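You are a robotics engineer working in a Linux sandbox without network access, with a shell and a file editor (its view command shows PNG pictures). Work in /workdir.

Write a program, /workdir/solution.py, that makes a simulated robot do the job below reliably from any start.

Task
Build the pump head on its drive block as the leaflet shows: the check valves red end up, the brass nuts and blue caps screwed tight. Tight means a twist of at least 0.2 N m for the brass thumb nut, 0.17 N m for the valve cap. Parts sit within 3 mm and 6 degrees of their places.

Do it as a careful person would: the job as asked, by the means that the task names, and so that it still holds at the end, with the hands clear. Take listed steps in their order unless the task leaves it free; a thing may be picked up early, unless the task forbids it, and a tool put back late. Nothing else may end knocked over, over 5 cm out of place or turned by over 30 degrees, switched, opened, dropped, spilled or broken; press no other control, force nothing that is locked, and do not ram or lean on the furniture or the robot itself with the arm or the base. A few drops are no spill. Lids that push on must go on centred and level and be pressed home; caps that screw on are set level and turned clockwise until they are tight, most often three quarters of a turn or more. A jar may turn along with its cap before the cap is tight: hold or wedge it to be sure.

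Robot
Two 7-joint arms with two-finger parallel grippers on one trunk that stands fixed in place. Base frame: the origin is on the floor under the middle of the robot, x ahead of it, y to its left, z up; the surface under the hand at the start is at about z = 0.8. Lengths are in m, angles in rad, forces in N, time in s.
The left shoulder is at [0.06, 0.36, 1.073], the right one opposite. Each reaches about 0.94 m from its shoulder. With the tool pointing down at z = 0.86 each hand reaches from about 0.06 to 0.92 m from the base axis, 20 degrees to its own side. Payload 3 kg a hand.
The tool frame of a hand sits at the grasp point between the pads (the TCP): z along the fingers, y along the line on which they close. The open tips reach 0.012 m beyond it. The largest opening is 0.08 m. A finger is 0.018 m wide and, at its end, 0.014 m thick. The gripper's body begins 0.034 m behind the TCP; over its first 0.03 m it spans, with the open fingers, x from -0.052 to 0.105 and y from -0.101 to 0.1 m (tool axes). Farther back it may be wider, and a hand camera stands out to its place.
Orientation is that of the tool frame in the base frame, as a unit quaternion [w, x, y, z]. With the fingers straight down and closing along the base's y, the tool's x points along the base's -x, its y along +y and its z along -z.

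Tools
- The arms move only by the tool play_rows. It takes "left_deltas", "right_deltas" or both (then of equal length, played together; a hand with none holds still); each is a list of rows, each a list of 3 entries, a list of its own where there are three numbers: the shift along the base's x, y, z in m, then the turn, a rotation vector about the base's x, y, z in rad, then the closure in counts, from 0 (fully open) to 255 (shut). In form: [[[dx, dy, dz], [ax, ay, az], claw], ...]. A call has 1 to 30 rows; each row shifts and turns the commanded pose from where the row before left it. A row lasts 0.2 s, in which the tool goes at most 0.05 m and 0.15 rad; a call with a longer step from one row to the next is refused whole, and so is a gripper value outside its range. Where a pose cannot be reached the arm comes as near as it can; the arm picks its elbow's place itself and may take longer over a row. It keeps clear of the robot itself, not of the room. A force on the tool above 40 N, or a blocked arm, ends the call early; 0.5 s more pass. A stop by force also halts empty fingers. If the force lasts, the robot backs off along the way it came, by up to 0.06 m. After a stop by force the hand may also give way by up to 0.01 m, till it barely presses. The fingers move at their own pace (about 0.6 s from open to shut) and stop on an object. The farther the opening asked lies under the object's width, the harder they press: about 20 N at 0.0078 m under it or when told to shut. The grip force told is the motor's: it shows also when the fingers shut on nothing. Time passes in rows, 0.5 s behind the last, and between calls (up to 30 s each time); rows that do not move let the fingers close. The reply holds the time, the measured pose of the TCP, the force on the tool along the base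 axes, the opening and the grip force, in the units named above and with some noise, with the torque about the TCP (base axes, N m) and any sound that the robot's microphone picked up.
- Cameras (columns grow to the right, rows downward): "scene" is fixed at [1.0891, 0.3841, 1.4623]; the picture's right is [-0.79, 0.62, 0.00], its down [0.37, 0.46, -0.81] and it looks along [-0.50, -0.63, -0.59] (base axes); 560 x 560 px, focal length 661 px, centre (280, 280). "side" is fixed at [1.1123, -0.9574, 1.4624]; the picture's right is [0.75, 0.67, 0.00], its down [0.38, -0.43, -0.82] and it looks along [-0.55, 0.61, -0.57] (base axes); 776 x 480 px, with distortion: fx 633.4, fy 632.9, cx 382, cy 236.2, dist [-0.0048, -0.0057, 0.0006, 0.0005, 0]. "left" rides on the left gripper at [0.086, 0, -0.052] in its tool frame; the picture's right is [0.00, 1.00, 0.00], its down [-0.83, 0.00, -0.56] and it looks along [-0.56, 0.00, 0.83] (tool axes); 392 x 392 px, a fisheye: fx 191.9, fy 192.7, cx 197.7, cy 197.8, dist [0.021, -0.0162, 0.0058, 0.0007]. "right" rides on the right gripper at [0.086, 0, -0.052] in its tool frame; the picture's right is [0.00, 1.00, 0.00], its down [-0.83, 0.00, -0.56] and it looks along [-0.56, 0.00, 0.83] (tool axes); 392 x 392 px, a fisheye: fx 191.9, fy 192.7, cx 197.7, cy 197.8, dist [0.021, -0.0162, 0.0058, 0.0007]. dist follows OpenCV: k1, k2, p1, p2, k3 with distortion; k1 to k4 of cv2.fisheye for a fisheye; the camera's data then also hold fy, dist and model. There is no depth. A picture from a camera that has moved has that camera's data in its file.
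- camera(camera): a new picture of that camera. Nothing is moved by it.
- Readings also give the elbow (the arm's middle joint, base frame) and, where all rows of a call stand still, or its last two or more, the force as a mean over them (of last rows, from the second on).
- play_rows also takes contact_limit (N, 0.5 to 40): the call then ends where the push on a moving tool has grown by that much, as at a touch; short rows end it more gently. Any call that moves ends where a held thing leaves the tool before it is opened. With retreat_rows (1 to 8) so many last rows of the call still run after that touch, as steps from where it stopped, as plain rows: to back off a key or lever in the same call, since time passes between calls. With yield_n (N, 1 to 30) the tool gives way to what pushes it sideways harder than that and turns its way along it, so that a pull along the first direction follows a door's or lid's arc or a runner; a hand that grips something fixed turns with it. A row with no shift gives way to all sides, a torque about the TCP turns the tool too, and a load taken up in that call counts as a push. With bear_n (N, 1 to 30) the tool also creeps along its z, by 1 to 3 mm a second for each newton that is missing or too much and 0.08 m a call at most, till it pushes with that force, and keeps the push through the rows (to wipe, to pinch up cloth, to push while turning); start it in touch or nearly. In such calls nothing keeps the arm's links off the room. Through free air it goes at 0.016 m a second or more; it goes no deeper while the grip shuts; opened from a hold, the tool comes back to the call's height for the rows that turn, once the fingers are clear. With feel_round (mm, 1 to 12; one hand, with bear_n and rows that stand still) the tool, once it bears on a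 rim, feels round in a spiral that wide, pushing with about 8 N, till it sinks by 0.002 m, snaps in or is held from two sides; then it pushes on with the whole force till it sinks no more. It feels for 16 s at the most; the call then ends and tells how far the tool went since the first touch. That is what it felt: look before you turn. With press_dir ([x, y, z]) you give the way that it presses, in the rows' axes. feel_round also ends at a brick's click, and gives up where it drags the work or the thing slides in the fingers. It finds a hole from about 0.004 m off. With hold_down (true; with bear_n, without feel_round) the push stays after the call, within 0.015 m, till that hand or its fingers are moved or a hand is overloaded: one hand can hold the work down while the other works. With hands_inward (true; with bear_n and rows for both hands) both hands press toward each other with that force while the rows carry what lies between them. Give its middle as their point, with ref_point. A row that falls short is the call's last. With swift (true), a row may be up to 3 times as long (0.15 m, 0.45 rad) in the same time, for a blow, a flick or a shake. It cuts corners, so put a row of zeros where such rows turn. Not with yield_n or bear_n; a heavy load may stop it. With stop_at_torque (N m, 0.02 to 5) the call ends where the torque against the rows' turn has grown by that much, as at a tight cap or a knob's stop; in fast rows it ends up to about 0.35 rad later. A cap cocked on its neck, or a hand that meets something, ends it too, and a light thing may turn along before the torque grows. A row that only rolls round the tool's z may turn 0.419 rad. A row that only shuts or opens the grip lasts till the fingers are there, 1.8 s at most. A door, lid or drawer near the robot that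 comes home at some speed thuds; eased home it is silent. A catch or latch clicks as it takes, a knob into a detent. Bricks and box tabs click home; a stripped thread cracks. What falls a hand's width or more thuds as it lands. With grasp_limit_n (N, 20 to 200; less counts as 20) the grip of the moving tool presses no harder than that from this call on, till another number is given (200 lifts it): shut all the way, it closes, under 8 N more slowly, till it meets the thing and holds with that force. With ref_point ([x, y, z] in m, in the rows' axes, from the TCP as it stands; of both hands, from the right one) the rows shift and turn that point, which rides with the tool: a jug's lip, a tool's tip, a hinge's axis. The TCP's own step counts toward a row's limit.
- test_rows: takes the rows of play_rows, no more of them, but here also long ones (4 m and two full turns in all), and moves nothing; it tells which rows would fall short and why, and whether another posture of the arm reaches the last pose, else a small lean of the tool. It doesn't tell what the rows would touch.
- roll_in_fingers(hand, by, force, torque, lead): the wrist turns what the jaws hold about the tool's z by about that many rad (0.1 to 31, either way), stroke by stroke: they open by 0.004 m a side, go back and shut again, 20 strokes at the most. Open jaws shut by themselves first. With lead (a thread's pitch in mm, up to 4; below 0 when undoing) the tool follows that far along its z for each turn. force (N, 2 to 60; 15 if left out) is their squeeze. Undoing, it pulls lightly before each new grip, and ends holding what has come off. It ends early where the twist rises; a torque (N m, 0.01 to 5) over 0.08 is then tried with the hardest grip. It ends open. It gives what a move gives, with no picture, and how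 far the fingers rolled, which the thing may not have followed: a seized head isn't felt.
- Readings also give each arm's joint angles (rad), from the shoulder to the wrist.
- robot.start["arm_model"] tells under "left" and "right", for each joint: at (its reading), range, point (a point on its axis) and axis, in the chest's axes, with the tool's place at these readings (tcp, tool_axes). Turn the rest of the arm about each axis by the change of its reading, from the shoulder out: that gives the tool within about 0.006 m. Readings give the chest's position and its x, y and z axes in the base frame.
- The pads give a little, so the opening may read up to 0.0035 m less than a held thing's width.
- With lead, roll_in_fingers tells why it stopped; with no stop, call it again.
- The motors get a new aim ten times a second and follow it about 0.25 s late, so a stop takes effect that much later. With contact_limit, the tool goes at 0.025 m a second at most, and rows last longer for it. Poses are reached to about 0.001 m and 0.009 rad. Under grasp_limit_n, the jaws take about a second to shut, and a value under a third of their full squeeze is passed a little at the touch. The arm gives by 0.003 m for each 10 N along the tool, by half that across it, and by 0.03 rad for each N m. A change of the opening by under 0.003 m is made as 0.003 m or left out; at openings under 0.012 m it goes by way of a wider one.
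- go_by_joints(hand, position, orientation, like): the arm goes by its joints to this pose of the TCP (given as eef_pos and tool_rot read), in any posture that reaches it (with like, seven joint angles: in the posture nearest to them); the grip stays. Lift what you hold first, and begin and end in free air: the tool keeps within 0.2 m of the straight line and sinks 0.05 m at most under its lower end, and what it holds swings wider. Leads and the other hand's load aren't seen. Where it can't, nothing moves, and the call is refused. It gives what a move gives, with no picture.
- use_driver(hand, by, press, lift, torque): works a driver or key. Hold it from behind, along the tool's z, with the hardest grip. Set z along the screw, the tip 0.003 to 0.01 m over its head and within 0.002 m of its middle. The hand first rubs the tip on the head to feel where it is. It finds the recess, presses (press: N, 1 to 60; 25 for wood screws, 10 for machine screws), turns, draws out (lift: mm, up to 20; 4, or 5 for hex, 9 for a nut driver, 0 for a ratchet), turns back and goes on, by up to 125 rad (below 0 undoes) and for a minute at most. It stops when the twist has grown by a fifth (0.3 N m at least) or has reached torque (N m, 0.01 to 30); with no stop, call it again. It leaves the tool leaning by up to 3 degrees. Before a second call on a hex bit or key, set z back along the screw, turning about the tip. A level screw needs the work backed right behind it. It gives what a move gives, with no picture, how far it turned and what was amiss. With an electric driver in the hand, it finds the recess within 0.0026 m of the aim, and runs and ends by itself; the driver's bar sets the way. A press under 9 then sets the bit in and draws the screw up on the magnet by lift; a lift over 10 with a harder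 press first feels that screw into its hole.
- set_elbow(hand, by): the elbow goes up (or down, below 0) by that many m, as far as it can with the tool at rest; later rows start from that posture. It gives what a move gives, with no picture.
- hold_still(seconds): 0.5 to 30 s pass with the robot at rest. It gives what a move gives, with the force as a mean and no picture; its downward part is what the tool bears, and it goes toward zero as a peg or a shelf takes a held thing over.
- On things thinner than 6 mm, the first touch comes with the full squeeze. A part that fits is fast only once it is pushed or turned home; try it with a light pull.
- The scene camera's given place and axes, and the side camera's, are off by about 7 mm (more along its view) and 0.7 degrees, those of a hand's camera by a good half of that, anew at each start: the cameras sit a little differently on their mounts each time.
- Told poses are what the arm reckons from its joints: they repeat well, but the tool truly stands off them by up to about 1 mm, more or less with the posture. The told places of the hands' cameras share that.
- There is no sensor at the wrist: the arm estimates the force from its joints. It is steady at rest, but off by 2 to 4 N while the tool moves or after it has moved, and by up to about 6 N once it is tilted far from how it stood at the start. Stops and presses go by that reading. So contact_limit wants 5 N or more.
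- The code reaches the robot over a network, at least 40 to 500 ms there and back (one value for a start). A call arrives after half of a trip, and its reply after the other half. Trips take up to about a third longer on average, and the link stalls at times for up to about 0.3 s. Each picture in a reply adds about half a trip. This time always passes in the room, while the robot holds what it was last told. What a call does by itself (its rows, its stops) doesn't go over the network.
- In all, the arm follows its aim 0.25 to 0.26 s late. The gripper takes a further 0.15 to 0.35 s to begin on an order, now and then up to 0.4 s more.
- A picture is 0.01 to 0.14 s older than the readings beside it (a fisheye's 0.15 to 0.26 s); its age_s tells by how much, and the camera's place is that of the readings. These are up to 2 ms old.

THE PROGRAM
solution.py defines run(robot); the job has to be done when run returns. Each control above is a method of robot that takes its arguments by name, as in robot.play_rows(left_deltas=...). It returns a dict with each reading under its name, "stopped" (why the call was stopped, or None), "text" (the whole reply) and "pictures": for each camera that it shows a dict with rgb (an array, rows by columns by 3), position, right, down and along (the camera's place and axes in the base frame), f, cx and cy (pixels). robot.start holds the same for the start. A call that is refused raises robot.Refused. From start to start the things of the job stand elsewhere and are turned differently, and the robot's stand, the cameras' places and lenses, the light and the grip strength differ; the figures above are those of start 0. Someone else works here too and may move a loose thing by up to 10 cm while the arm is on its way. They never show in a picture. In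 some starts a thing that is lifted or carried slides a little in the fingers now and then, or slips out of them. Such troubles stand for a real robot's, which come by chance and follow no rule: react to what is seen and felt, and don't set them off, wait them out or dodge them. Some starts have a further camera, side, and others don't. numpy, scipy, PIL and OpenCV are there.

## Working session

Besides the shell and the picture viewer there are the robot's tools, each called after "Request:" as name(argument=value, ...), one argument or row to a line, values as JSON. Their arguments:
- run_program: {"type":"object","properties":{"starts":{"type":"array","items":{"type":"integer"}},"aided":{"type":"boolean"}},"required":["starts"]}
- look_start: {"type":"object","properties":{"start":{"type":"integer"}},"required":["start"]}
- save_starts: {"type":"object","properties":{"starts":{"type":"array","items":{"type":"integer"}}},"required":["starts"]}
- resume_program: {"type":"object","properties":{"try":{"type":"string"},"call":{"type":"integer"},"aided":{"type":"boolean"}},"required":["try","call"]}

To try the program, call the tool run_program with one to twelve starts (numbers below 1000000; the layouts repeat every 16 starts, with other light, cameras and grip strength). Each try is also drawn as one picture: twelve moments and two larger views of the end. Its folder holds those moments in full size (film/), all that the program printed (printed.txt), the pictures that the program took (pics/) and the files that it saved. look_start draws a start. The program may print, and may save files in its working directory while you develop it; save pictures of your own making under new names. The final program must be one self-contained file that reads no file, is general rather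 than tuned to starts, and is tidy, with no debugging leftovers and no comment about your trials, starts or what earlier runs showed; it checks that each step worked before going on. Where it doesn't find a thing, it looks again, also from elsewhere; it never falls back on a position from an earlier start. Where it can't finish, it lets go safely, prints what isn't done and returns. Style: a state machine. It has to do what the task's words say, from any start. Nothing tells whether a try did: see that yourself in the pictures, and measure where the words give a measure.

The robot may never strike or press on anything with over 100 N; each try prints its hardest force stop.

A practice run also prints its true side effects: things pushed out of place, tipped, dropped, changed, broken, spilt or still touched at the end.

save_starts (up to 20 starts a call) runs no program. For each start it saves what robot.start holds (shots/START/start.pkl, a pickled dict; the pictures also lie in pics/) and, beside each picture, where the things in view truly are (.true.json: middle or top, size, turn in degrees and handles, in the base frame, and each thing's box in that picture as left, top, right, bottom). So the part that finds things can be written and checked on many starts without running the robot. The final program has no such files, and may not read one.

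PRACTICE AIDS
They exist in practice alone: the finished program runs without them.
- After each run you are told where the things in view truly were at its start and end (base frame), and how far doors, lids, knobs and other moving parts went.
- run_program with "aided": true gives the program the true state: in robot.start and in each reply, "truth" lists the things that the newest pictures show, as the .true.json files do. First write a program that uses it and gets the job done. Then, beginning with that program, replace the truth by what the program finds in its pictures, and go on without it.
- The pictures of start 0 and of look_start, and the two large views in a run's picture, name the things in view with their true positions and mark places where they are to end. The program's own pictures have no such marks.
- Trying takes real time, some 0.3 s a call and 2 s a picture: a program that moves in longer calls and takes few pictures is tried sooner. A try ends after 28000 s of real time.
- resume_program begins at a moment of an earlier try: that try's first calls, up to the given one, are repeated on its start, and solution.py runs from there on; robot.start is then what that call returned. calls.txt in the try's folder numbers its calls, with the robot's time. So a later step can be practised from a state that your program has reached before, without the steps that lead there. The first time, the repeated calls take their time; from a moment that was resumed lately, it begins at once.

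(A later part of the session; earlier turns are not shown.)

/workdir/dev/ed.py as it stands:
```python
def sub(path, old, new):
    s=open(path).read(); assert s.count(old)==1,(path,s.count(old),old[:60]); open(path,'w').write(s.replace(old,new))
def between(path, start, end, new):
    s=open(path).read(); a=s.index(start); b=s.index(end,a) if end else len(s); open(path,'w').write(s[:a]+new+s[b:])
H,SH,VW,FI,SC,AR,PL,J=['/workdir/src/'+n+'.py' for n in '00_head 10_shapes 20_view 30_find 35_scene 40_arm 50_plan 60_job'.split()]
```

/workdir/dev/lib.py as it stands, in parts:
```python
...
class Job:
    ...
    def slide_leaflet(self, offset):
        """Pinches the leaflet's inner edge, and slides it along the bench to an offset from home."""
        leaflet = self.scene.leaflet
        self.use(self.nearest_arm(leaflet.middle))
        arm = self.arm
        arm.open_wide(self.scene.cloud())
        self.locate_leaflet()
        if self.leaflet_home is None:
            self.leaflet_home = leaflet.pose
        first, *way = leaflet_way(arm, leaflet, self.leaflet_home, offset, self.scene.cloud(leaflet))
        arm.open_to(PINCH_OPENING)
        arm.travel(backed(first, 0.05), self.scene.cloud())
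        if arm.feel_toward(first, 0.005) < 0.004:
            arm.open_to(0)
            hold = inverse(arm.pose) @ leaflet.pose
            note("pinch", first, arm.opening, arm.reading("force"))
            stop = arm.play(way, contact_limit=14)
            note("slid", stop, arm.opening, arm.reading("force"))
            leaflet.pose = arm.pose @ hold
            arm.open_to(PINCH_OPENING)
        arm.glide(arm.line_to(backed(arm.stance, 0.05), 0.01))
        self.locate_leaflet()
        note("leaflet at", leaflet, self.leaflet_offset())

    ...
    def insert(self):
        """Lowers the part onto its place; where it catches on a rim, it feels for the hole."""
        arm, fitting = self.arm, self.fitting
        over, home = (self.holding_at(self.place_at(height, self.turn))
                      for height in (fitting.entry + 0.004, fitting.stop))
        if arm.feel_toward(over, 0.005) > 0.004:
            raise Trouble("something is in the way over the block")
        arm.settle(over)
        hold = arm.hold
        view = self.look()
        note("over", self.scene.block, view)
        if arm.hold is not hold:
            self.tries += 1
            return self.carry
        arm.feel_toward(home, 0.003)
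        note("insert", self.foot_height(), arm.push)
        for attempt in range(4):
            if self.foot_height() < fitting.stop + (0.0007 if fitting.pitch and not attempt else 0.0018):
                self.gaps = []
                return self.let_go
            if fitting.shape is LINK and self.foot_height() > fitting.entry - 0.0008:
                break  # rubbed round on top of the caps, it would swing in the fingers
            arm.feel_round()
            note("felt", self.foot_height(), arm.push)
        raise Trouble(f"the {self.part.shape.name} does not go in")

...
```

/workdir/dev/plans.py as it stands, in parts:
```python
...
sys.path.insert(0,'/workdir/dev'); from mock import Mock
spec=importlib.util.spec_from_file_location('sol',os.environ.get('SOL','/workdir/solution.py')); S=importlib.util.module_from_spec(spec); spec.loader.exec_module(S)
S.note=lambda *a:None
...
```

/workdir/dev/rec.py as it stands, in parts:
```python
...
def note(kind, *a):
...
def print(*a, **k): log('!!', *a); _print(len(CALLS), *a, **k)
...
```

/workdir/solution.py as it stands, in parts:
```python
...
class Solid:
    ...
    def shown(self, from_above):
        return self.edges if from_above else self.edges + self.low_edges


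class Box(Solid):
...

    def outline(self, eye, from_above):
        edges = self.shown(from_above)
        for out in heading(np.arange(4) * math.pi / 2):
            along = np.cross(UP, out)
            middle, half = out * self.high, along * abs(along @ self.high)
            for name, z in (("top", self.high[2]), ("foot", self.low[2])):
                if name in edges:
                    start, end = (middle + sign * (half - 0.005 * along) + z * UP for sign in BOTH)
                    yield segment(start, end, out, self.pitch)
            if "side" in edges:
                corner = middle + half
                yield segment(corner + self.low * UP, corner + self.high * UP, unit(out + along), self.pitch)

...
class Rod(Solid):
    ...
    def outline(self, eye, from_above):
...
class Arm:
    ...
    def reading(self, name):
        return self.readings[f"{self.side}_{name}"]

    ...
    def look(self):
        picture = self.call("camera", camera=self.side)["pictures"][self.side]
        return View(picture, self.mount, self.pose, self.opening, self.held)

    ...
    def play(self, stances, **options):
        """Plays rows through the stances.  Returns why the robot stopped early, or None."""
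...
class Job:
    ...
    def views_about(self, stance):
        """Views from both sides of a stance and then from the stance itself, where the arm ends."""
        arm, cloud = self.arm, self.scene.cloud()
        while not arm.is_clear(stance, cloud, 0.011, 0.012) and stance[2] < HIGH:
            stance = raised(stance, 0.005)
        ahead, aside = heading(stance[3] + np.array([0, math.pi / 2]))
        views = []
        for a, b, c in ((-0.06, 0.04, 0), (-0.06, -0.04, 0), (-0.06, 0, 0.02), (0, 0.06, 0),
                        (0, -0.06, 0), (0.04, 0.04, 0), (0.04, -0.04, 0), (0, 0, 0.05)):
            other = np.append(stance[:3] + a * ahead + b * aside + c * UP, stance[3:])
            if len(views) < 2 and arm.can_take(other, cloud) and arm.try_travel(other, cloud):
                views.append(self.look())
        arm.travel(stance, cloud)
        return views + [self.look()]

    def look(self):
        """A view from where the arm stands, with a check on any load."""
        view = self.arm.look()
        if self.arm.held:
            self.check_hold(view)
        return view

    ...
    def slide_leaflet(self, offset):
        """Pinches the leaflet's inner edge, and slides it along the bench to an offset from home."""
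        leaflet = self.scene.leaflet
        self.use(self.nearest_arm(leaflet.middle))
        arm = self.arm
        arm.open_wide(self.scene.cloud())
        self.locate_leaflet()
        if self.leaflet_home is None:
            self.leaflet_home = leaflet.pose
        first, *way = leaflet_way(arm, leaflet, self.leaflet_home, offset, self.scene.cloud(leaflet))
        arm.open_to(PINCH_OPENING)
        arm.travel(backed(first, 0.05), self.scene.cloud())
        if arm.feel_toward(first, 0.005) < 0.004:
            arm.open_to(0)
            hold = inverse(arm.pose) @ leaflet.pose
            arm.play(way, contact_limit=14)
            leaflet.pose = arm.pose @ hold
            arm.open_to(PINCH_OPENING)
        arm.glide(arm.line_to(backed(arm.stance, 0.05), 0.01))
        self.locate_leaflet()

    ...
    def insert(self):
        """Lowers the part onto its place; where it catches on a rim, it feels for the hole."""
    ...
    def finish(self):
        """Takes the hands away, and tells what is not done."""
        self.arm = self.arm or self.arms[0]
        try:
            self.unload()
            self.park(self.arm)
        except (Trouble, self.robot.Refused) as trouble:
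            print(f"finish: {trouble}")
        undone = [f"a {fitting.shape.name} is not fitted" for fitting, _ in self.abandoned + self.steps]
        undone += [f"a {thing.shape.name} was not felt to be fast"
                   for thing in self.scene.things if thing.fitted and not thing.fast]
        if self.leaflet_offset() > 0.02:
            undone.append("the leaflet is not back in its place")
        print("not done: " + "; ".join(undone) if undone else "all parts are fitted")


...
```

```bash
cd /workdir; python - <<'EOF'
import sys; sys.path.insert(0,'dev')
from ed import *
sub(J,'''        view = self.look()
        note("over", self.scene.block, view)
''','''        self.look()
''')
sub(J,'''            stop = arm.play(way, contact_limit=14)
            note("slid", stop, arm.opening, arm.reading("force"))
''','''            arm.play(way, contact_limit=14)
            note("slid", arm.opening, arm.reading("force"))
''')
EOF
cat > dev/final.py <<'EOF'
"""writes the tidy solution.py"""
import glob,re,ast,sys
s=''.join(open(f).read() for f in sorted(glob.glob('/workdir/src/[0-9]*.py')))
s=''.join(l for l in s.splitlines(True) if not re.match(r'\s*note\(.*\)\s*$',l))
assert 'note(' not in s
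s=re.sub(r'\n+(# -{20,} [^\n]*\n)',r'\n\n\n\1',s)
tree=ast.parse(s); open(sys.argv[1] if len(sys.argv)>1 else '/workdir/solution.py','w').write(s)
print(len(s.splitlines()),'lines; long:',[(i+1,len(l)) for i,l in enumerate(s.splitlines()) if len(l)>120])
names=set()
for n in ast.walk(tree):
    if isinstance(n,(ast.FunctionDef,ast.ClassDef)): names.add(n.name)
    if isinstance(n,ast.Name) and isinstance(n.ctx,ast.Store) and n.id.isupper(): names.add(n.id)
    if isinstance(n,ast.Attribute) and isinstance(n.ctx,ast.Store): names.add(n.attr)
loads={n.id for n in ast.walk(tree) if isinstance(n,ast.Name) and isinstance(n.ctx,ast.Load)}|{n.attr for n in ast.walk(tree) if isinstance(n,ast.Attribute) and isinstance(n.ctx,ast.Load)}
print('unused:',sorted(names-loads))
for f in ast.walk(tree):
    if isinstance(f,ast.FunctionDef):
        st={n.id for n in ast.walk(f) if isinstance(n,ast.Name) and isinstance(n.ctx,ast.Store)}|{a.arg for a in f.args.args}
        ld={n.id for n in ast.walk(f) if isinstance(n,ast.Name) and isinstance(n.ctx,ast.Load)}
        u=[x for x in st-ld if not x.startswith('_') and x!='self']
        if u: print('  local',f.name,u)
EOF
python dev/final.py; python -m pyflakes solution.py 2>&1 | head; grep -n "def .*" solution.py | wc -l
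```

```text
2438 lines; long: []
unused: []
  local outline ['eye']
python3.13: No module named pyflakes
236
```

```bash
cd /workdir; python - <<'EOF'
import sys; sys.path.insert(0,'dev')
from ed import *
sub(J,'''        print("not done: " + "; ".join(undone) if undone else "all parts are fitted")
''','''        if undone:
            print("not done:", "; ".join(undone))
        else:
            print("done: all parts are seated, and the nuts and caps took their twist")
''')
sub(SH,'''    def outline(self, eye, from_above):
        edges = self.shown(from_above)
        for out in heading''','''    def outline(self, _eye, from_above):
        edges = self.shown(from_above)
        for out in heading''')
EOF
python dev/final.py; cp solution.py old/final_a.py
cat > dev/judge.py <<'EOF'
"""checks the true end poses of a reply pasted/saved in a run folder"""
import sys,glob,os
for d in sorted(glob.glob(f'/workdir/runs/{sys.argv[1]}*')): print(d,os.listdir(d)); break
EOF
python dev/judge.py 035
```

```text
2441 lines; long: []
unused: []
/workdir/runs/035_start88 ['log.txt', 'film', 'calls.txt', 'solution.py', 'rec0.pkl', 'printed.txt', 'calls.pkl', 'moments.pkl', 'pics', 'film.png']
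```

Request:
run_program(
  starts=[112,113,114,115,116,117,118,119,120,121,122,127],
)

```text
start 112: the program ran to its end; ended at 2112 s after 1305 calls; force stops 0; side effects: none; picture: runs/036_start112/film.png
truly, at the start (base frame, m): pump drive block middle [0.619, -0.279, 0.852], turned 94.0 degrees; wash plate middle [0.785, -0.438, 0.809], turned -46.0 degrees; pump head middle [0.604, -0.436, 0.821], turned 10.0 degrees; piston middle [0.595, -0.059, 0.839], turned 89.0 degrees; piston seal middle [0.702, 0.066, 0.804], turned -74.0 degrees; check valve middle [0.745, -0.029, 0.812], turned -171.0 degrees; piston middle [0.595, -0.014, 0.839], turned 89.0 degrees; piston seal middle [0.447, -0.086, 0.804], turned -173.0 degrees; check valve middle [0.464, 0.067, 0.812], turned -112.0 degrees; link capillary middle [0.48, -0.117, 0.823], turned -107.0 degrees; brass thumb nut middle [0.68, -0.01, 0.808], turned -44.0 degrees; valve cap middle [0.731, -0.246, 0.813], turned -17.0 degrees; brass thumb nut middle [0.52, -0.225, 0.808], turned -12.0 degrees; valve cap middle [0.803, -0.079, 0.813], turned -148.0 degrees; leaflet middle [0.395, -0.581, 0.933], turned 86.0 degrees; check valve holder middle [0.65, -0.09, 0.807], turned 90.0 degrees
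truly, at the end (base frame, m): pump drive block middle [0.618, -0.279, 0.852], turned 94.0 degrees; wash plate middle [0.618, -0.278, 0.859], turned 94.0 degrees; pump head middle [0.618, -0.279, 0.889], turned 93.0 degrees; piston middle [0.62, -0.304, 0.859], turned 63.0 degrees; piston seal middle [0.617, -0.254, 0.872], turned -101.0 degrees; check valve middle [0.62, -0.304, 0.908], turned 163.0 degrees; piston middle [0.616, -0.254, 0.859], turned 64.0 degrees; piston seal middle [0.62, -0.304, 0.872], turned 116.0 degrees; check valve middle [0.617, -0.254, 0.908], turned -153.0 degrees; link capillary middle [0.618, -0.279, 0.945], turned 93.0 degrees; brass thumb nut middle [0.614, -0.211, 0.904], turned -103.0 degrees; valve cap middle [0.62, -0.304, 0.917], turned -39.0 degrees; brass thumb nut middle [0.622, -0.347, 0.904], turned -1.0 degrees; valve cap middle [0.617, -0.254, 0.917], turned 176.0 degrees; leaflet middle [0.395, -0.581, 0.933], turned 86.0 degrees
done: all parts are seated, and the nuts and caps took their twist

start 113: the program ran to its end; ended at 2358 s after 1501 calls; force stops 0; side effects: none; picture: runs/036_start113/film.png
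truly, at the start (base frame, m): pump drive block middle [0.665, -0.298, 0.852], turned -67.0 degrees; wash plate middle [0.819, -0.367, 0.809], turned 91.0 degrees; pump head middle [0.612, -0.525, 0.821], turned 67.0 degrees; piston middle [0.535, -0.092, 0.839], turned 124.0 degrees; piston seal middle [0.899, 0.036, 0.804], turned 69.0 degrees; check valve middle [0.827, -0.142, 0.812], turned 143.0 degrees; piston middle [0.51, -0.055, 0.839], turned 124.0 degrees; piston seal middle [0.927, -0.228, 0.804], turned 151.0 degrees; check valve middle [0.547, 0.198, 0.812], turned 43.0 degrees; link capillary middle [0.673, 0.132, 0.823], turned -164.0 degrees; brass thumb nut middle [0.727, -0.111, 0.808], turned 102.0 degrees; valve cap middle [0.902, 0.141, 0.813], turned -106.0 degrees; brass thumb nut middle [0.61, -0.036, 0.808], turned 127.0 degrees; valve cap middle [0.834, -0.22, 0.813], turned 128.0 degrees; piston holder middle [0.493, -0.03, 0.81], turned 124.0 degrees; leaflet middle [0.434, -0.412, 0.933], turned 89.0 degrees
truly, at the end (base frame, m): pump drive block middle [0.664, -0.299, 0.852], turned -68.0 degrees; wash plate middle [0.664, -0.299, 0.859], turned 112.0 degrees; pump head middle [0.664, -0.298, 0.889], turned 113.0 degrees; piston middle [0.673, -0.322, 0.859], turned 101.0 degrees; piston seal middle [0.673, -0.321, 0.872], turned 76.0 degrees; check valve middle [0.673, -0.321, 0.908], turned 136.0 degrees; piston middle [0.654, -0.276, 0.859], turned 98.0 degrees; piston seal middle [0.654, -0.276, 0.872], turned -175.0 degrees; check valve middle [0.654, -0.275, 0.908], turned 6.0 degrees; link capillary middle [0.664, -0.298, 0.945], turned 113.0 degrees; brass thumb nut middle [0.69, -0.362, 0.904], turned 73.0 degrees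; valve cap middle [0.654, -0.275, 0.917], turned -136.0 degrees; brass thumb nut middle [0.638, -0.236, 0.904], turned 85.0 degrees; valve cap middle [0.673, -0.321, 0.917], turned 102.0 degrees; leaflet middle [0.431, -0.412, 0.933], turned 89.0 degrees
done: all parts are seated, and the nuts and caps took their twist

start 114: the program ran to its end; ended at 1715 s after 1395 calls; force stops 0; side effects: none; picture: runs/036_start114/film.png
truly, at the start (base frame, m): pump drive block middle [0.662, -0.306, 0.852], turned 89.0 degrees; wash plate middle [0.944, -0.438, 0.809], turned 89.0 degrees; pump head middle [0.614, -0.616, 0.821], turned -66.0 degrees; piston middle [0.552, -0.127, 0.839], turned 97.0 degrees; piston seal middle [0.575, -0.273, 0.804], turned 159.0 degrees; check valve middle [0.79, -0.197, 0.812], turned -168.0 degrees; piston middle [0.546, -0.083, 0.839], turned 97.0 degrees; piston seal middle [0.751, -0.029, 0.804], turned 46.0 degrees; check valve middle [0.613, 0.044, 0.812], turned 151.0 degrees; link capillary middle [0.599, 0.134, 0.823], turned 13.0 degrees; brass thumb nut middle [0.767, -0.368, 0.808], turned 124.0 degrees; valve cap middle [0.816, -0.131, 0.813], turned -144.0 degrees; brass thumb nut middle [0.582, -0.451, 0.808], turned 131.0 degrees; valve cap middle [0.78, -0.444, 0.813], turned -106.0 degrees; piston holder middle [0.542, -0.053, 0.81], turned 97.0 degrees; leaflet middle [0.421, -0.482, 0.933], turned 89.0 degrees
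truly, at the end (base frame, m): pump drive block middle [0.661, -0.306, 0.852], turned 89.0 degrees; wash plate middle [0.661, -0.306, 0.859], turned 89.0 degrees; pump head middle [0.661, -0.306, 0.889], turned 89.0 degrees; piston middle [0.66, -0.331, 0.859], turned 75.0 degrees; piston seal middle [0.661, -0.331, 0.872], turned -173.0 degrees; check valve middle [0.661, -0.331, 0.908], turned 176.0 degrees; piston middle [0.661, -0.281, 0.859], turned 75.0 degrees; piston seal middle [0.661, -0.281, 0.872], turned 16.0 degrees; check valve middle [0.662, -0.281, 0.908], turned 121.0 degrees; link capillary middle [0.661, -0.306, 0.945], turned -91.0 degrees; brass thumb nut middle [0.66, -0.374, 0.904], turned 105.0 degrees; valve cap middle [0.661, -0.281, 0.917], turned 179.0 degrees; brass thumb nut middle [0.662, -0.238, 0.904], turned 118.0 degrees; valve cap middle [0.661, -0.331, 0.917], turned -137.0 degrees; leaflet middle [0.42, -0.481, 0.933], turned 89.0 degrees
done: all parts are seated, and the nuts and caps took their twist

start 115: the program ran to its end; ended at 2296 s after 1626 calls; force stops 0; side effects: none; picture: runs/036_start115/film.png
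truly, at the start (base frame, m): pump drive block middle [0.653, -0.193, 0.852], turned 108.0 degrees; wash plate middle [0.933, -0.281, 0.809], turned 15.0 degrees; pump head middle [0.628, -0.478, 0.821], turned 53.0 degrees; piston middle [0.574, -0.013, 0.839], turned 81.0 degrees; piston seal middle [0.726, 0.185, 0.804], turned 38.0 degrees; check valve middle [0.788, -0.029, 0.812], turned 64.0 degrees; piston middle [0.581, 0.032, 0.839], turned 81.0 degrees; piston seal middle [0.886, -0.021, 0.804], turned 0.0 degrees; check valve middle [0.847, 0.064, 0.812], turned -137.0 degrees; link capillary middle [0.672, 0.141, 0.823], turned 5.0 degrees; brass thumb nut middle [0.862, -0.19, 0.808], turned -14.0 degrees; valve cap middle [0.777, -0.104, 0.813], turned -104.0 degrees; brass thumb nut middle [0.477, -0.126, 0.808], turned -159.0 degrees; valve cap middle [0.796, -0.263, 0.813], turned 73.0 degrees; leaflet middle [0.428, -0.369, 0.933], turned 90.0 degrees; piston holder middle [0.586, 0.061, 0.81], turned 81.0 degrees
truly, at the end (base frame, m): pump drive block middle [0.65, -0.193, 0.852], turned 107.0 degrees; wash plate middle [0.65, -0.194, 0.859], turned 107.0 degrees; pump head middle [0.65, -0.194, 0.889], turned 107.0 degrees; piston middle [0.658, -0.217, 0.859], turned 59.0 degrees; piston seal middle [0.643, -0.17, 0.872], turned 11.0 degrees; check valve middle [0.657, -0.217, 0.908], turned 51.0 degrees; piston middle [0.643, -0.169, 0.859], turned 62.0 degrees; piston seal middle [0.658, -0.217, 0.872], turned -121.0 degrees; check valve middle [0.642, -0.17, 0.908], turned -148.0 degrees; link capillary middle [0.65, -0.194, 0.945], turned -73.0 degrees; brass thumb nut middle [0.63, -0.128, 0.904], turned -37.0 degrees; valve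 cap middle [0.657, -0.217, 0.917], turned -126.0 degrees; brass thumb nut middle [0.671, -0.258, 0.904], turned 162.0 degrees; valve cap middle [0.643, -0.17, 0.917], turned 63.0 degrees; leaflet middle [0.429, -0.37, 0.933], turned 90.0 degrees
done: all parts are seated, and the nuts and caps took their twist

start 116: the program ran to its end; ended at 1714 s after 1374 calls; force stops 0; side effects: none; picture: runs/036_start116/film.png
truly, at the start (base frame, m): pump drive block middle [0.555, -0.261, 0.852], turned -91.0 degrees; wash plate middle [0.82, -0.315, 0.809], turned -161.0 degrees; pump head middle [0.654, -0.557, 0.821], turned 23.0 degrees; piston middle [0.559, -0.075, 0.839], turned 86.0 degrees; piston seal middle [0.465, -0.175, 0.804], turned -35.0 degrees; check valve middle [0.668, -0.202, 0.812], turned 37.0 degrees; piston middle [0.562, -0.03, 0.839], turned 86.0 degrees; piston seal middle [0.744, 0.087, 0.804], turned -83.0 degrees; check valve middle [0.504, 0.053, 0.812], turned 88.0 degrees; link capillary middle [0.663, 0.11, 0.823], turned -92.0 degrees; brass thumb nut middle [0.754, -0.141, 0.808], turned 75.0 degrees; valve cap middle [0.449, -0.233, 0.813], turned 165.0 degrees; brass thumb nut middle [0.832, -0.184, 0.808], turned 8.0 degrees; valve cap middle [0.475, -0.037, 0.813], turned -94.0 degrees; piston holder middle [0.564, 0.0, 0.81], turned 86.0 degrees; leaflet middle [0.381, -0.512, 0.933], turned 90.0 degrees
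truly, at the end (base frame, m): pump drive block middle [0.554, -0.261, 0.852], turned -91.0 degrees; wash plate middle [0.554, -0.261, 0.859], turned -91.0 degrees; pump head middle [0.554, -0.261, 0.889], turned 89.0 degrees; piston middle [0.553, -0.287, 0.859], turned 74.0 degrees; piston seal middle [0.553, -0.286, 0.872], turned -51.0 degrees; check valve middle [0.553, -0.286, 0.908], turned 51.0 degrees; piston middle [0.554, -0.237, 0.859], turned 75.0 degrees; piston seal middle [0.554, -0.237, 0.872], turned -174.0 degrees; check valve middle [0.554, -0.236, 0.908], turned 57.0 degrees; link capillary middle [0.553, -0.261, 0.945], turned -91.0 degrees; brass thumb nut middle [0.552, -0.329, 0.904], turned 35.0 degrees; valve cap middle [0.554, -0.236, 0.917], turned 161.0 degrees; brass thumb nut middle [0.555, -0.193, 0.904], turned -31.0 degrees; valve cap middle [0.553, -0.286, 0.917], turned -159.0 degrees; leaflet middle [0.381, -0.512, 0.933], turned 90.0 degrees
pick: the piston seal is not between the fingers
done: all parts are seated, and the nuts and caps took their twist

start 117: the program ran to its end; ended at 1290 s after 821 calls; force stops 0; side effects: none; picture: runs/036_start117/film.png
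truly, at the start (base frame, m): pump drive block middle [0.67, -0.13, 0.852], turned 90.0 degrees; wash plate middle [0.809, -0.452, 0.809], turned 177.0 degrees; pump head middle [0.608, -0.398, 0.821], turned 108.0 degrees; piston middle [0.646, 0.03, 0.839], turned 91.0 degrees; piston seal middle [0.553, 0.08, 0.804], turned 142.0 degrees; check valve middle [0.772, -0.093, 0.812], turned 150.0 degrees; piston middle [0.645, 0.075, 0.839], turned 91.0 degrees; piston seal middle [0.768, 0.209, 0.804], turned 153.0 degrees; check valve middle [0.728, 0.122, 0.812], turned -152.0 degrees; link capillary middle [0.853, 0.061, 0.823], turned 71.0 degrees; brass thumb nut middle [0.553, -0.113, 0.808], turned -176.0 degrees; valve cap middle [0.787, -0.153, 0.813], turned -4.0 degrees; brass thumb nut middle [0.774, -0.005, 0.808], turned -145.0 degrees; valve cap middle [0.825, -0.073, 0.813], turned -9.0 degrees; leaflet middle [0.433, -0.417, 0.933], turned 94.0 degrees; piston holder middle [0.645, 0.105, 0.81], turned 91.0 degrees
truly, at the end (base frame, m): pump drive block middle [0.67, -0.13, 0.852], turned 90.0 degrees; wash plate middle [0.8, -0.24, 0.809], turned -120.0 degrees; pump head middle [0.608, -0.398, 0.821], turned 108.0 degrees; piston middle [0.67, -0.155, 0.859], turned 76.0 degrees; piston seal middle [0.553, 0.08, 0.804], turned 142.0 degrees; check valve middle [0.772, -0.093, 0.812], turned 150.0 degrees; piston middle [0.67, -0.105, 0.859], turned 78.0 degrees; piston seal middle [0.768, 0.209, 0.804], turned 153.0 degrees; check valve middle [0.728, 0.122, 0.812], turned -152.0 degrees; link capillary middle [0.853, 0.061, 0.823], turned 71.0 degrees; brass thumb nut middle [0.553, -0.113, 0.808], turned -176.0 degrees; valve cap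 middle [0.787, -0.153, 0.813], turned -4.0 degrees; brass thumb nut middle [0.774, -0.005, 0.808], turned -145.0 degrees; valve cap middle [0.825, -0.073, 0.813], turned -9.0 degrees; leaflet middle [0.433, -0.417, 0.933], turned 94.0 degrees
carry: the wash plate has left the fingers
insert: the wash plate does not go in
insert: the wash plate does not go in
insert: the wash plate does not go in
insert: the wash plate does not go in
insert: the wash plate does not go in
insert: the wash plate does not go in
insert: the wash plate does not go in
insert: the wash plate does not go in
insert: the wash plate does not go in
insert: the wash plate does not go in
insert: the wash plate does not go in
insert: the wash plate does not go in
not done: a wash plate is not fitted; a piston seal is not fitted; a piston seal is not fitted; a pump head is not fitted; a brass thumb nut is not fitted; a brass thumb nut is not fitted; a check valve is not fitted; a check valve is not fitted; a valve cap is not fitted; a valve cap is not fitted; a link capillary is not fitted

start 118: the program ran to its end; ended at 1996 s after 1642 calls; force stops 0; side effects: none; picture: runs/036_start118/film.png
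truly, at the start (base frame, m): pump drive block middle [0.724, 0.131, 0.852], turned -90.0 degrees; wash plate middle [0.763, 0.414, 0.809], turned 8.0 degrees; pump head middle [0.596, 0.345, 0.821], turned -115.0 degrees; piston middle [0.779, -0.05, 0.839], turned -90.0 degrees; piston seal middle [0.565, -0.165, 0.804], turned -60.0 degrees; check valve middle [0.58, 0.094, 0.812], turned 138.0 degrees; piston middle [0.779, -0.095, 0.839], turned -90.0 degrees; piston seal middle [0.859, -0.194, 0.804], turned -153.0 degrees; check valve middle [0.632, -0.27, 0.812], turned -57.0 degrees; link capillary middle [0.531, -0.091, 0.823], turned 158.0 degrees; brass thumb nut middle [0.448, 0.083, 0.808], turned 107.0 degrees; valve cap middle [0.816, 0.046, 0.813], turned 86.0 degrees; brass thumb nut middle [0.513, 0.136, 0.808], turned 174.0 degrees; valve cap middle [0.531, 0.046, 0.813], turned 118.0 degrees; piston holder middle [0.779, -0.125, 0.81], turned -90.0 degrees; check valve holder middle [0.7, -0.06, 0.807], turned -90.0 degrees
truly, at the end (base frame, m): pump drive block middle [0.723, 0.132, 0.852], turned -91.0 degrees; wash plate middle [0.723, 0.132, 0.859], turned -91.0 degrees; pump head middle [0.724, 0.132, 0.889], turned -90.0 degrees; piston middle [0.723, 0.107, 0.859], turned -78.0 degrees; piston seal middle [0.723, 0.107, 0.872], turned -30.0 degrees; check valve middle [0.723, 0.107, 0.908], turned 154.0 degrees; piston middle [0.723, 0.157, 0.859], turned -58.0 degrees; piston seal middle [0.724, 0.157, 0.872], turned -114.0 degrees; check valve middle [0.724, 0.157, 0.908], turned -27.0 degrees; link capillary middle [0.723, 0.132, 0.945], turned -90.0 degrees; brass thumb nut middle [0.724, 0.2, 0.904], turned 87.0 degrees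; valve cap middle [0.724, 0.157, 0.917], turned 79.0 degrees; brass thumb nut middle [0.723, 0.064, 0.904], turned 123.0 degrees; valve cap middle [0.723, 0.107, 0.917], turned 105.0 degrees
set_down: the piston seal has left the fingers
carry: the brass thumb nut has left the fingers
done: all parts are seated, and the nuts and caps took their twist

start 119: the program ran to its end; ended at 2347 s after 1575 calls; force stops 0; side effects: none; picture: runs/036_start119/film.png
truly, at the start (base frame, m): pump drive block middle [0.727, -0.25, 0.852], turned -166.0 degrees; wash plate middle [0.639, -0.625, 0.809], turned -154.0 degrees; pump head middle [0.676, -0.466, 0.821], turned 58.0 degrees; piston middle [0.543, -0.051, 0.839], turned 93.0 degrees; piston seal middle [0.609, 0.004, 0.804], turned 15.0 degrees; check valve middle [0.595, -0.101, 0.812], turned 44.0 degrees; piston middle [0.541, -0.006, 0.839], turned 93.0 degrees; piston seal middle [0.58, -0.154, 0.804], turned -80.0 degrees; check valve middle [0.906, -0.088, 0.812], turned 130.0 degrees; link capillary middle [0.751, -0.024, 0.823], turned 4.0 degrees; brass thumb nut middle [0.573, -0.194, 0.808], turned -108.0 degrees; valve cap middle [0.401, 0.033, 0.813], turned 47.0 degrees; brass thumb nut middle [0.748, -0.068, 0.808], turned 147.0 degrees; valve cap middle [0.632, 0.057, 0.813], turned -30.0 degrees; leaflet middle [0.44, -0.523, 0.933], turned 90.0 degrees; piston holder middle [0.539, 0.024, 0.81], turned 93.0 degrees
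truly, at the end (base frame, m): pump drive block middle [0.711, -0.263, 0.852], turned -174.0 degrees; wash plate middle [0.712, -0.263, 0.859], turned -174.0 degrees; pump head middle [0.712, -0.263, 0.889], turned 6.0 degrees; piston middle [0.686, -0.266, 0.859], turned 66.0 degrees; piston seal middle [0.736, -0.26, 0.872], turned -10.0 degrees; check valve middle [0.687, -0.266, 0.908], turned 20.0 degrees; piston middle [0.736, -0.26, 0.859], turned 66.0 degrees; piston seal middle [0.686, -0.266, 0.872], turned -89.0 degrees; check valve middle [0.736, -0.261, 0.908], turned 105.0 degrees; link capillary middle [0.712, -0.263, 0.945], turned 6.0 degrees; brass thumb nut middle [0.644, -0.27, 0.904], turned 171.0 degrees; valve cap middle [0.737, -0.261, 0.917], turned -42.0 degrees; brass thumb nut middle [0.779, -0.256, 0.904], turned 73.0 degrees; valve cap middle [0.687, -0.266, 0.917], turned -106.0 degrees; leaflet middle [0.439, -0.523, 0.933], turned 89.0 degrees
screw: the right wrist did not get round (stopped in row 7 (right hand): the held thing left the tool; the commanded pose is now the measured one)
done: all parts are seated, and the nuts and caps took their twist

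start 120: the program ran to its end; ended at 1912 s after 1441 calls; force stops 0; side effects: none; picture: runs/036_start120/film.png
truly, at the start (base frame, m): pump drive block middle [0.586, -0.167, 0.852], turned 53.0 degrees; wash plate middle [0.643, -0.487, 0.809], turned -42.0 degrees; pump head middle [0.816, -0.226, 0.821], turned 123.0 degrees; piston middle [0.588, 0.044, 0.839], turned 93.0 degrees; piston seal middle [0.592, -0.022, 0.804], turned 15.0 degrees; check valve middle [0.69, 0.146, 0.812], turned -27.0 degrees; piston middle [0.586, 0.089, 0.839], turned 93.0 degrees; piston seal middle [0.801, -0.102, 0.804], turned 163.0 degrees; check valve middle [0.459, 0.141, 0.812], turned 156.0 degrees; link capillary middle [0.67, 0.226, 0.823], turned -52.0 degrees; brass thumb nut middle [0.76, -0.039, 0.808], turned -146.0 degrees; valve cap middle [0.718, -0.103, 0.813], turned -85.0 degrees; brass thumb nut middle [0.84, -0.024, 0.808], turned -119.0 degrees; valve cap middle [0.782, 0.074, 0.813], turned 51.0 degrees; piston holder middle [0.584, 0.119, 0.81], turned 93.0 degrees; leaflet middle [0.365, -0.398, 0.933], turned 89.0 degrees
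truly, at the end (base frame, m): pump drive block middle [0.585, -0.168, 0.852], turned 53.0 degrees; wash plate middle [0.585, -0.168, 0.859], turned 53.0 degrees; pump head middle [0.586, -0.168, 0.889], turned 53.0 degrees; piston middle [0.57, -0.188, 0.859], turned 86.0 degrees; piston seal middle [0.57, -0.188, 0.872], turned 10.0 degrees; check valve middle [0.601, -0.149, 0.908], turned -50.0 degrees; piston middle [0.6, -0.148, 0.859], turned 67.0 degrees; piston seal middle [0.6, -0.149, 0.872], turned 96.0 degrees; check valve middle [0.57, -0.188, 0.908], turned 135.0 degrees; link capillary middle [0.586, -0.169, 0.945], turned 53.0 degrees; brass thumb nut middle [0.544, -0.222, 0.904], turned 175.0 degrees; valve cap middle [0.57, -0.188, 0.917], turned -103.0 degrees; brass thumb nut middle [0.626, -0.114, 0.904], turned -153.0 degrees; valve cap middle [0.601, -0.148, 0.917], turned 23.0 degrees; leaflet middle [0.365, -0.398, 0.933], turned 89.0 degrees
the wash plate is not where it was
done: all parts are seated, and the nuts and caps took their twist

start 121: the program ran to its end; ended at 2109 s after 1562 calls; force stops 0; side effects: none; picture: runs/036_start121/film.png
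truly, at the start (base frame, m): pump drive block middle [0.713, -0.225, 0.852], turned -116.0 degrees; wash plate middle [0.592, -0.464, 0.809], turned -97.0 degrees; pump head middle [0.66, -0.54, 0.821], turned 84.0 degrees; piston middle [0.606, -0.048, 0.839], turned 95.0 degrees; piston seal middle [0.538, -0.057, 0.804], turned 29.0 degrees; check valve middle [0.662, -0.402, 0.812], turned -114.0 degrees; piston middle [0.602, -0.004, 0.839], turned 95.0 degrees; piston seal middle [0.849, 0.141, 0.804], turned -74.0 degrees; check valve middle [0.874, 0.016, 0.812], turned -29.0 degrees; link capillary middle [0.694, 0.069, 0.823], turned -15.0 degrees; brass thumb nut middle [0.919, -0.185, 0.808], turned 53.0 degrees; valve cap middle [0.563, -0.102, 0.813], turned -13.0 degrees; brass thumb nut middle [0.562, -0.213, 0.808], turned -74.0 degrees; valve cap middle [0.519, -0.008, 0.813], turned -78.0 degrees; leaflet middle [0.428, -0.428, 0.933], turned 90.0 degrees; piston holder middle [0.6, 0.026, 0.81], turned 95.0 degrees
truly, at the end (base frame, m): pump drive block middle [0.712, -0.226, 0.852], turned -117.0 degrees; wash plate middle [0.712, -0.226, 0.859], turned -117.0 degrees; pump head middle [0.712, -0.226, 0.889], turned 63.0 degrees; piston middle [0.701, -0.248, 0.859], turned 74.0 degrees; piston seal middle [0.701, -0.248, 0.872], turned 18.0 degrees; check valve middle [0.701, -0.248, 0.908], turned -96.0 degrees; piston middle [0.723, -0.203, 0.859], turned 71.0 degrees; piston seal middle [0.723, -0.204, 0.872], turned -102.0 degrees; check valve middle [0.724, -0.204, 0.908], turned -71.0 degrees; link capillary middle [0.712, -0.226, 0.945], turned -117.0 degrees; brass thumb nut middle [0.743, -0.165, 0.904], turned 128.0 degrees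; valve cap middle [0.701, -0.248, 0.917], turned -123.0 degrees; brass thumb nut middle [0.681, -0.286, 0.904], turned -106.0 degrees; valve cap middle [0.724, -0.203, 0.917], turned -121.0 degrees; leaflet middle [0.424, -0.427, 0.933], turned 90.0 degrees
pick: the piston seal is not between the fingers
done: all parts are seated, and the nuts and caps took their twist

start 122: the program ran to its end; ended at 1881 s after 1417 calls; force stops 0; side effects: none; picture: runs/036_start122/film.png
truly, at the start (base frame, m): pump drive block middle [0.688, -0.203, 0.852], turned 176.0 degrees; wash plate middle [0.795, -0.473, 0.809], turned -56.0 degrees; pump head middle [0.667, -0.465, 0.821], turned 71.0 degrees; piston middle [0.574, -0.071, 0.839], turned 98.0 degrees; piston seal middle [0.731, -0.008, 0.804], turned -143.0 degrees; check valve middle [0.473, -0.09, 0.812], turned 159.0 degrees; piston middle [0.568, -0.027, 0.839], turned 98.0 degrees; piston seal middle [0.529, -0.124, 0.804], turned -25.0 degrees; check valve middle [0.489, 0.029, 0.812], turned 10.0 degrees; link capillary middle [0.507, -0.17, 0.823], turned 11.0 degrees; brass thumb nut middle [0.574, -0.476, 0.808], turned 58.0 degrees; valve cap middle [0.865, -0.252, 0.813], turned 99.0 degrees; brass thumb nut middle [0.744, -0.083, 0.808], turned -174.0 degrees; valve cap middle [0.716, -0.325, 0.813], turned -119.0 degrees; leaflet middle [0.38, -0.423, 0.933], turned 93.0 degrees; piston holder middle [0.563, 0.003, 0.81], turned 98.0 degrees
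truly, at the end (base frame, m): pump drive block middle [0.687, -0.204, 0.852], turned 175.0 degrees; wash plate middle [0.688, -0.204, 0.859], turned 175.0 degrees; pump head middle [0.688, -0.204, 0.889], turned -5.0 degrees; piston middle [0.712, -0.206, 0.859], turned 86.0 degrees; piston seal middle [0.662, -0.201, 0.872], turned -163.0 degrees; check valve middle [0.712, -0.206, 0.908], turned 134.0 degrees; piston middle [0.662, -0.202, 0.859], turned 70.0 degrees; piston seal middle [0.712, -0.206, 0.872], turned -61.0 degrees; check valve middle [0.663, -0.201, 0.908], turned -25.0 degrees; link capillary middle [0.687, -0.204, 0.945], turned -6.0 degrees; brass thumb nut middle [0.62, -0.198, 0.904], turned 49.0 degrees; valve cap middle [0.663, -0.201, 0.917], turned 75.0 degrees; brass thumb nut middle [0.755, -0.211, 0.904], turned 149.0 degrees; valve cap middle [0.713, -0.206, 0.917], turned -162.0 degrees; leaflet middle [0.38, -0.423, 0.933], turned 93.0 degrees
insert: the valve cap does not go in
done: all parts are seated, and the nuts and caps took their twist

start 127: the program ran to its end; ended at 1356 s after 953 calls; force stops 0; side effects: none; picture: runs/036_start127/film.png
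truly, at the start (base frame, m): pump drive block middle [0.791, -0.375, 0.852], turned -26.0 degrees; wash plate middle [0.611, -0.592, 0.809], turned 107.0 degrees; pump head middle [0.616, -0.284, 0.821], turned -94.0 degrees; piston middle [0.543, -0.049, 0.839], turned 61.0 degrees; piston seal middle [0.488, -0.221, 0.804], turned -126.0 degrees; check valve middle [0.736, -0.12, 0.818], turned 70.0 degrees; piston middle [0.565, -0.009, 0.839], turned 61.0 degrees; piston seal middle [0.798, 0.081, 0.804], turned -70.0 degrees; check valve middle [0.736, 0.103, 0.812], turned 117.0 degrees; link capillary middle [0.546, -0.11, 0.823], turned 156.0 degrees; brass thumb nut middle [0.9, -0.525, 0.808], turned 27.0 degrees; valve cap middle [0.88, -0.179, 0.813], turned 2.0 degrees; brass thumb nut middle [0.79, -0.226, 0.808], turned -12.0 degrees; valve cap middle [0.918, -0.064, 0.813], turned -107.0 degrees; leaflet middle [0.425, -0.481, 0.933], turned 91.0 degrees; piston holder middle [0.579, 0.017, 0.81], turned 61.0 degrees
truly, at the end (base frame, m): pump drive block middle [0.791, -0.375, 0.852], turned -26.0 degrees; wash plate middle [0.791, -0.375, 0.859], turned -26.0 degrees; pump head middle [0.791, -0.375, 0.889], turned 154.0 degrees; piston middle [0.813, -0.387, 0.859], turned 19.0 degrees; piston seal middle [0.813, -0.387, 0.873], turned -152.0 degrees; check valve middle [0.736, -0.12, 0.818], turned 70.0 degrees; piston middle [0.769, -0.365, 0.859], turned 20.0 degrees; piston seal middle [0.769, -0.365, 0.873], turned -112.0 degrees; check valve middle [0.736, 0.103, 0.812], turned 117.0 degrees; link capillary middle [0.546, -0.11, 0.823], turned 156.0 degrees; brass thumb nut middle [0.9, -0.525, 0.808], turned 27.0 degrees; valve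 cap middle [0.88, -0.179, 0.813], turned 2.0 degrees; brass thumb nut middle [0.741, -0.524, 0.808], turned 154.0 degrees; valve cap middle [0.918, -0.064, 0.813], turned -107.0 degrees; leaflet middle [0.425, -0.481, 0.933], turned 91.0 degrees
calibrate: the left camera does not agree with the drive block
carry: the right arm has no clear way
carry: the right arm has no clear way
carry: the right arm has no clear way
carry: the right arm has no clear way
carry: the right arm has no clear way
carry: the right arm has no clear way
carry: the right arm has no clear way
carry: the right arm has no clear way
carry: the right arm has no clear way
carry: the right arm has no clear way
carry: the right arm has no clear way
carry: the right arm has no clear way
carry: the right arm has no clear way
not done: a brass thumb nut is not fitted; a brass thumb nut is not fitted; a check valve is not fitted; a check valve is not fitted; a valve cap is not fitted; a valve cap is not fitted; a link capillary is not fitted
```

```bash
cd /workdir; ls runs/036_start117 runs/036_start117/pics | head -30; ls runs/036_start117/pics | wc -l; sed -n 1,3p runs/036_start117/calls.txt | cut -c1-300; grep -n -i "stop\|thud\|left the" runs/036_start117/calls.txt | head -20 | cut -c1-260
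```

```text
runs/036_start117:
calls.txt
film
film.png
pics
printed.txt
solution.py

runs/036_start117/pics:
000_left.json
000_left.png
000_right.json
000_right.png
000_scene.json
000_scene.png
000_side.json
000_side.png
011_left.json
011_left.png
014_left.json
014_left.png
018_left.json
018_left.png
021_left.json
021_left.png
027_right.json
027_right.png
031_right.json
031_right.png
034_right.json
372
1 1.4 s play_rows
2 1.7 s test_rows
3 4.8 s play_rows
```

View /workdir/runs/036_start117/film.png

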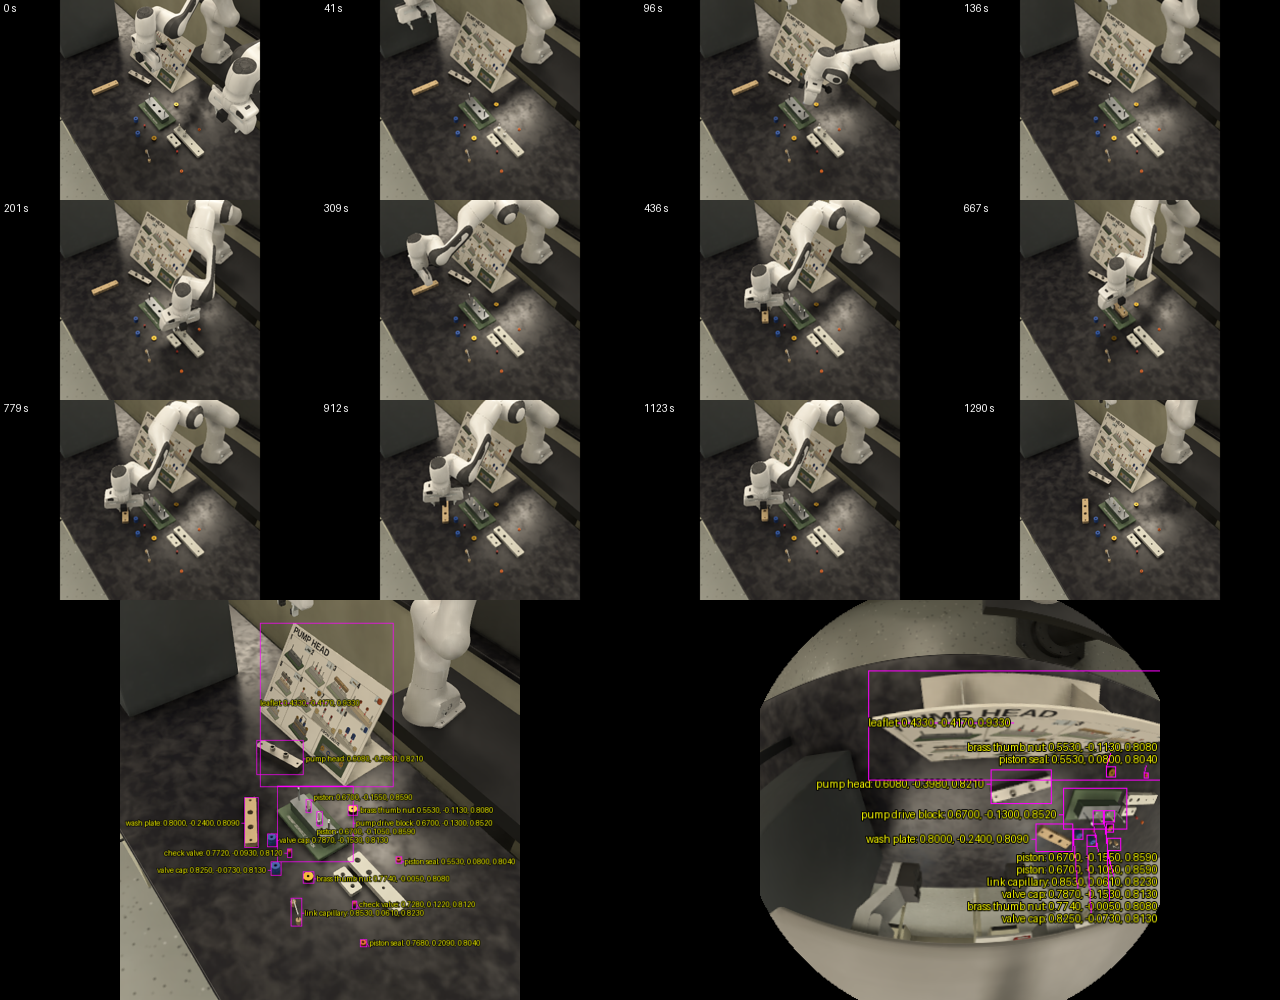

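```bash
cd /workdir; ls; ls runs/036_start117 runs/036_start117/pics | head -120; cat runs/036_start117/printed.txt
```

```text
__pycache__
dev
old
pics
runs
shots
solution.py
src
start0
v
runs/036_start117:
calls.txt
film
film.png
pics
printed.txt
solution.py

runs/036_start117/pics:
000_left.json
000_left.png
000_right.json
000_right.png
000_scene.json
000_scene.png
000_side.json
000_side.png
011_left.json
011_left.png
014_left.json
014_left.png
018_left.json
018_left.png
021_left.json
021_left.png
027_right.json
027_right.png
031_right.json
031_right.png
034_right.json
034_right.png
038_right.json
038_right.png
045_right.json
045_right.png
048_right.json
048_right.png
052_right.json
052_right.png
055_right.json
055_right.png
059_right.json
059_right.png
062_right.json
062_right.png
069_left.json
069_left.png
072_left.json
072_left.png
077_left.json
077_left.png
081_left.json
081_left.png
086_left.json
086_left.png
089_left.json
089_left.png
093_left.json
093_left.png
096_left.json
096_left.png
100_left.json
100_left.png
103_left.json
103_left.png
106_left.json
106_left.png
110_left.json
110_left.png
113_left.json
113_left.png
118_left.json
118_left.png
126_right.json
126_right.png
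130_right.json
130_right.png
134_right.json
134_right.png
138_right.json
138_right.png
141_right.json
141_right.png
144_right.json
144_right.png
148_right.json
148_right.png
151_right.json
151_right.png
157_right.json
157_right.png
161_right.json
161_right.png
164_right.json
164_right.png
171_right.json
171_right.png
174_right.json
174_right.png
177_right.json
177_right.png
180_right.json
180_right.png
184_right.json
184_right.png
191_right.json
191_right.png
201_right.json
201_right.png
204_right.json
204_right.png
207_right.json
207_right.png
211_right.json
211_right.png
214_right.json
214_right.png
217_right.json
217_right.png
222_right.json
carry: the wash plate has left the fingers
insert: the wash plate does not go in
insert: the wash plate does not go in
insert: the wash plate does not go in
insert: the wash plate does not go in
insert: the wash plate does not go in
insert: the wash plate does not go in
insert: the wash plate does not go in
insert: the wash plate does not go in
insert: the wash plate does not go in
insert: the wash plate does not go in
insert: the wash plate does not go in
insert: the wash plate does not go in
not done: a wash plate is not fitted; a piston seal is not fitted; a piston seal is not fitted; a pump head is not fitted; a brass thumb nut is not fitted; a brass thumb nut is not fitted; a check valve is not fitted; a check valve is not fitted; a valve cap is not fitted; a valve cap is not fitted; a link capillary is not fitted
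```

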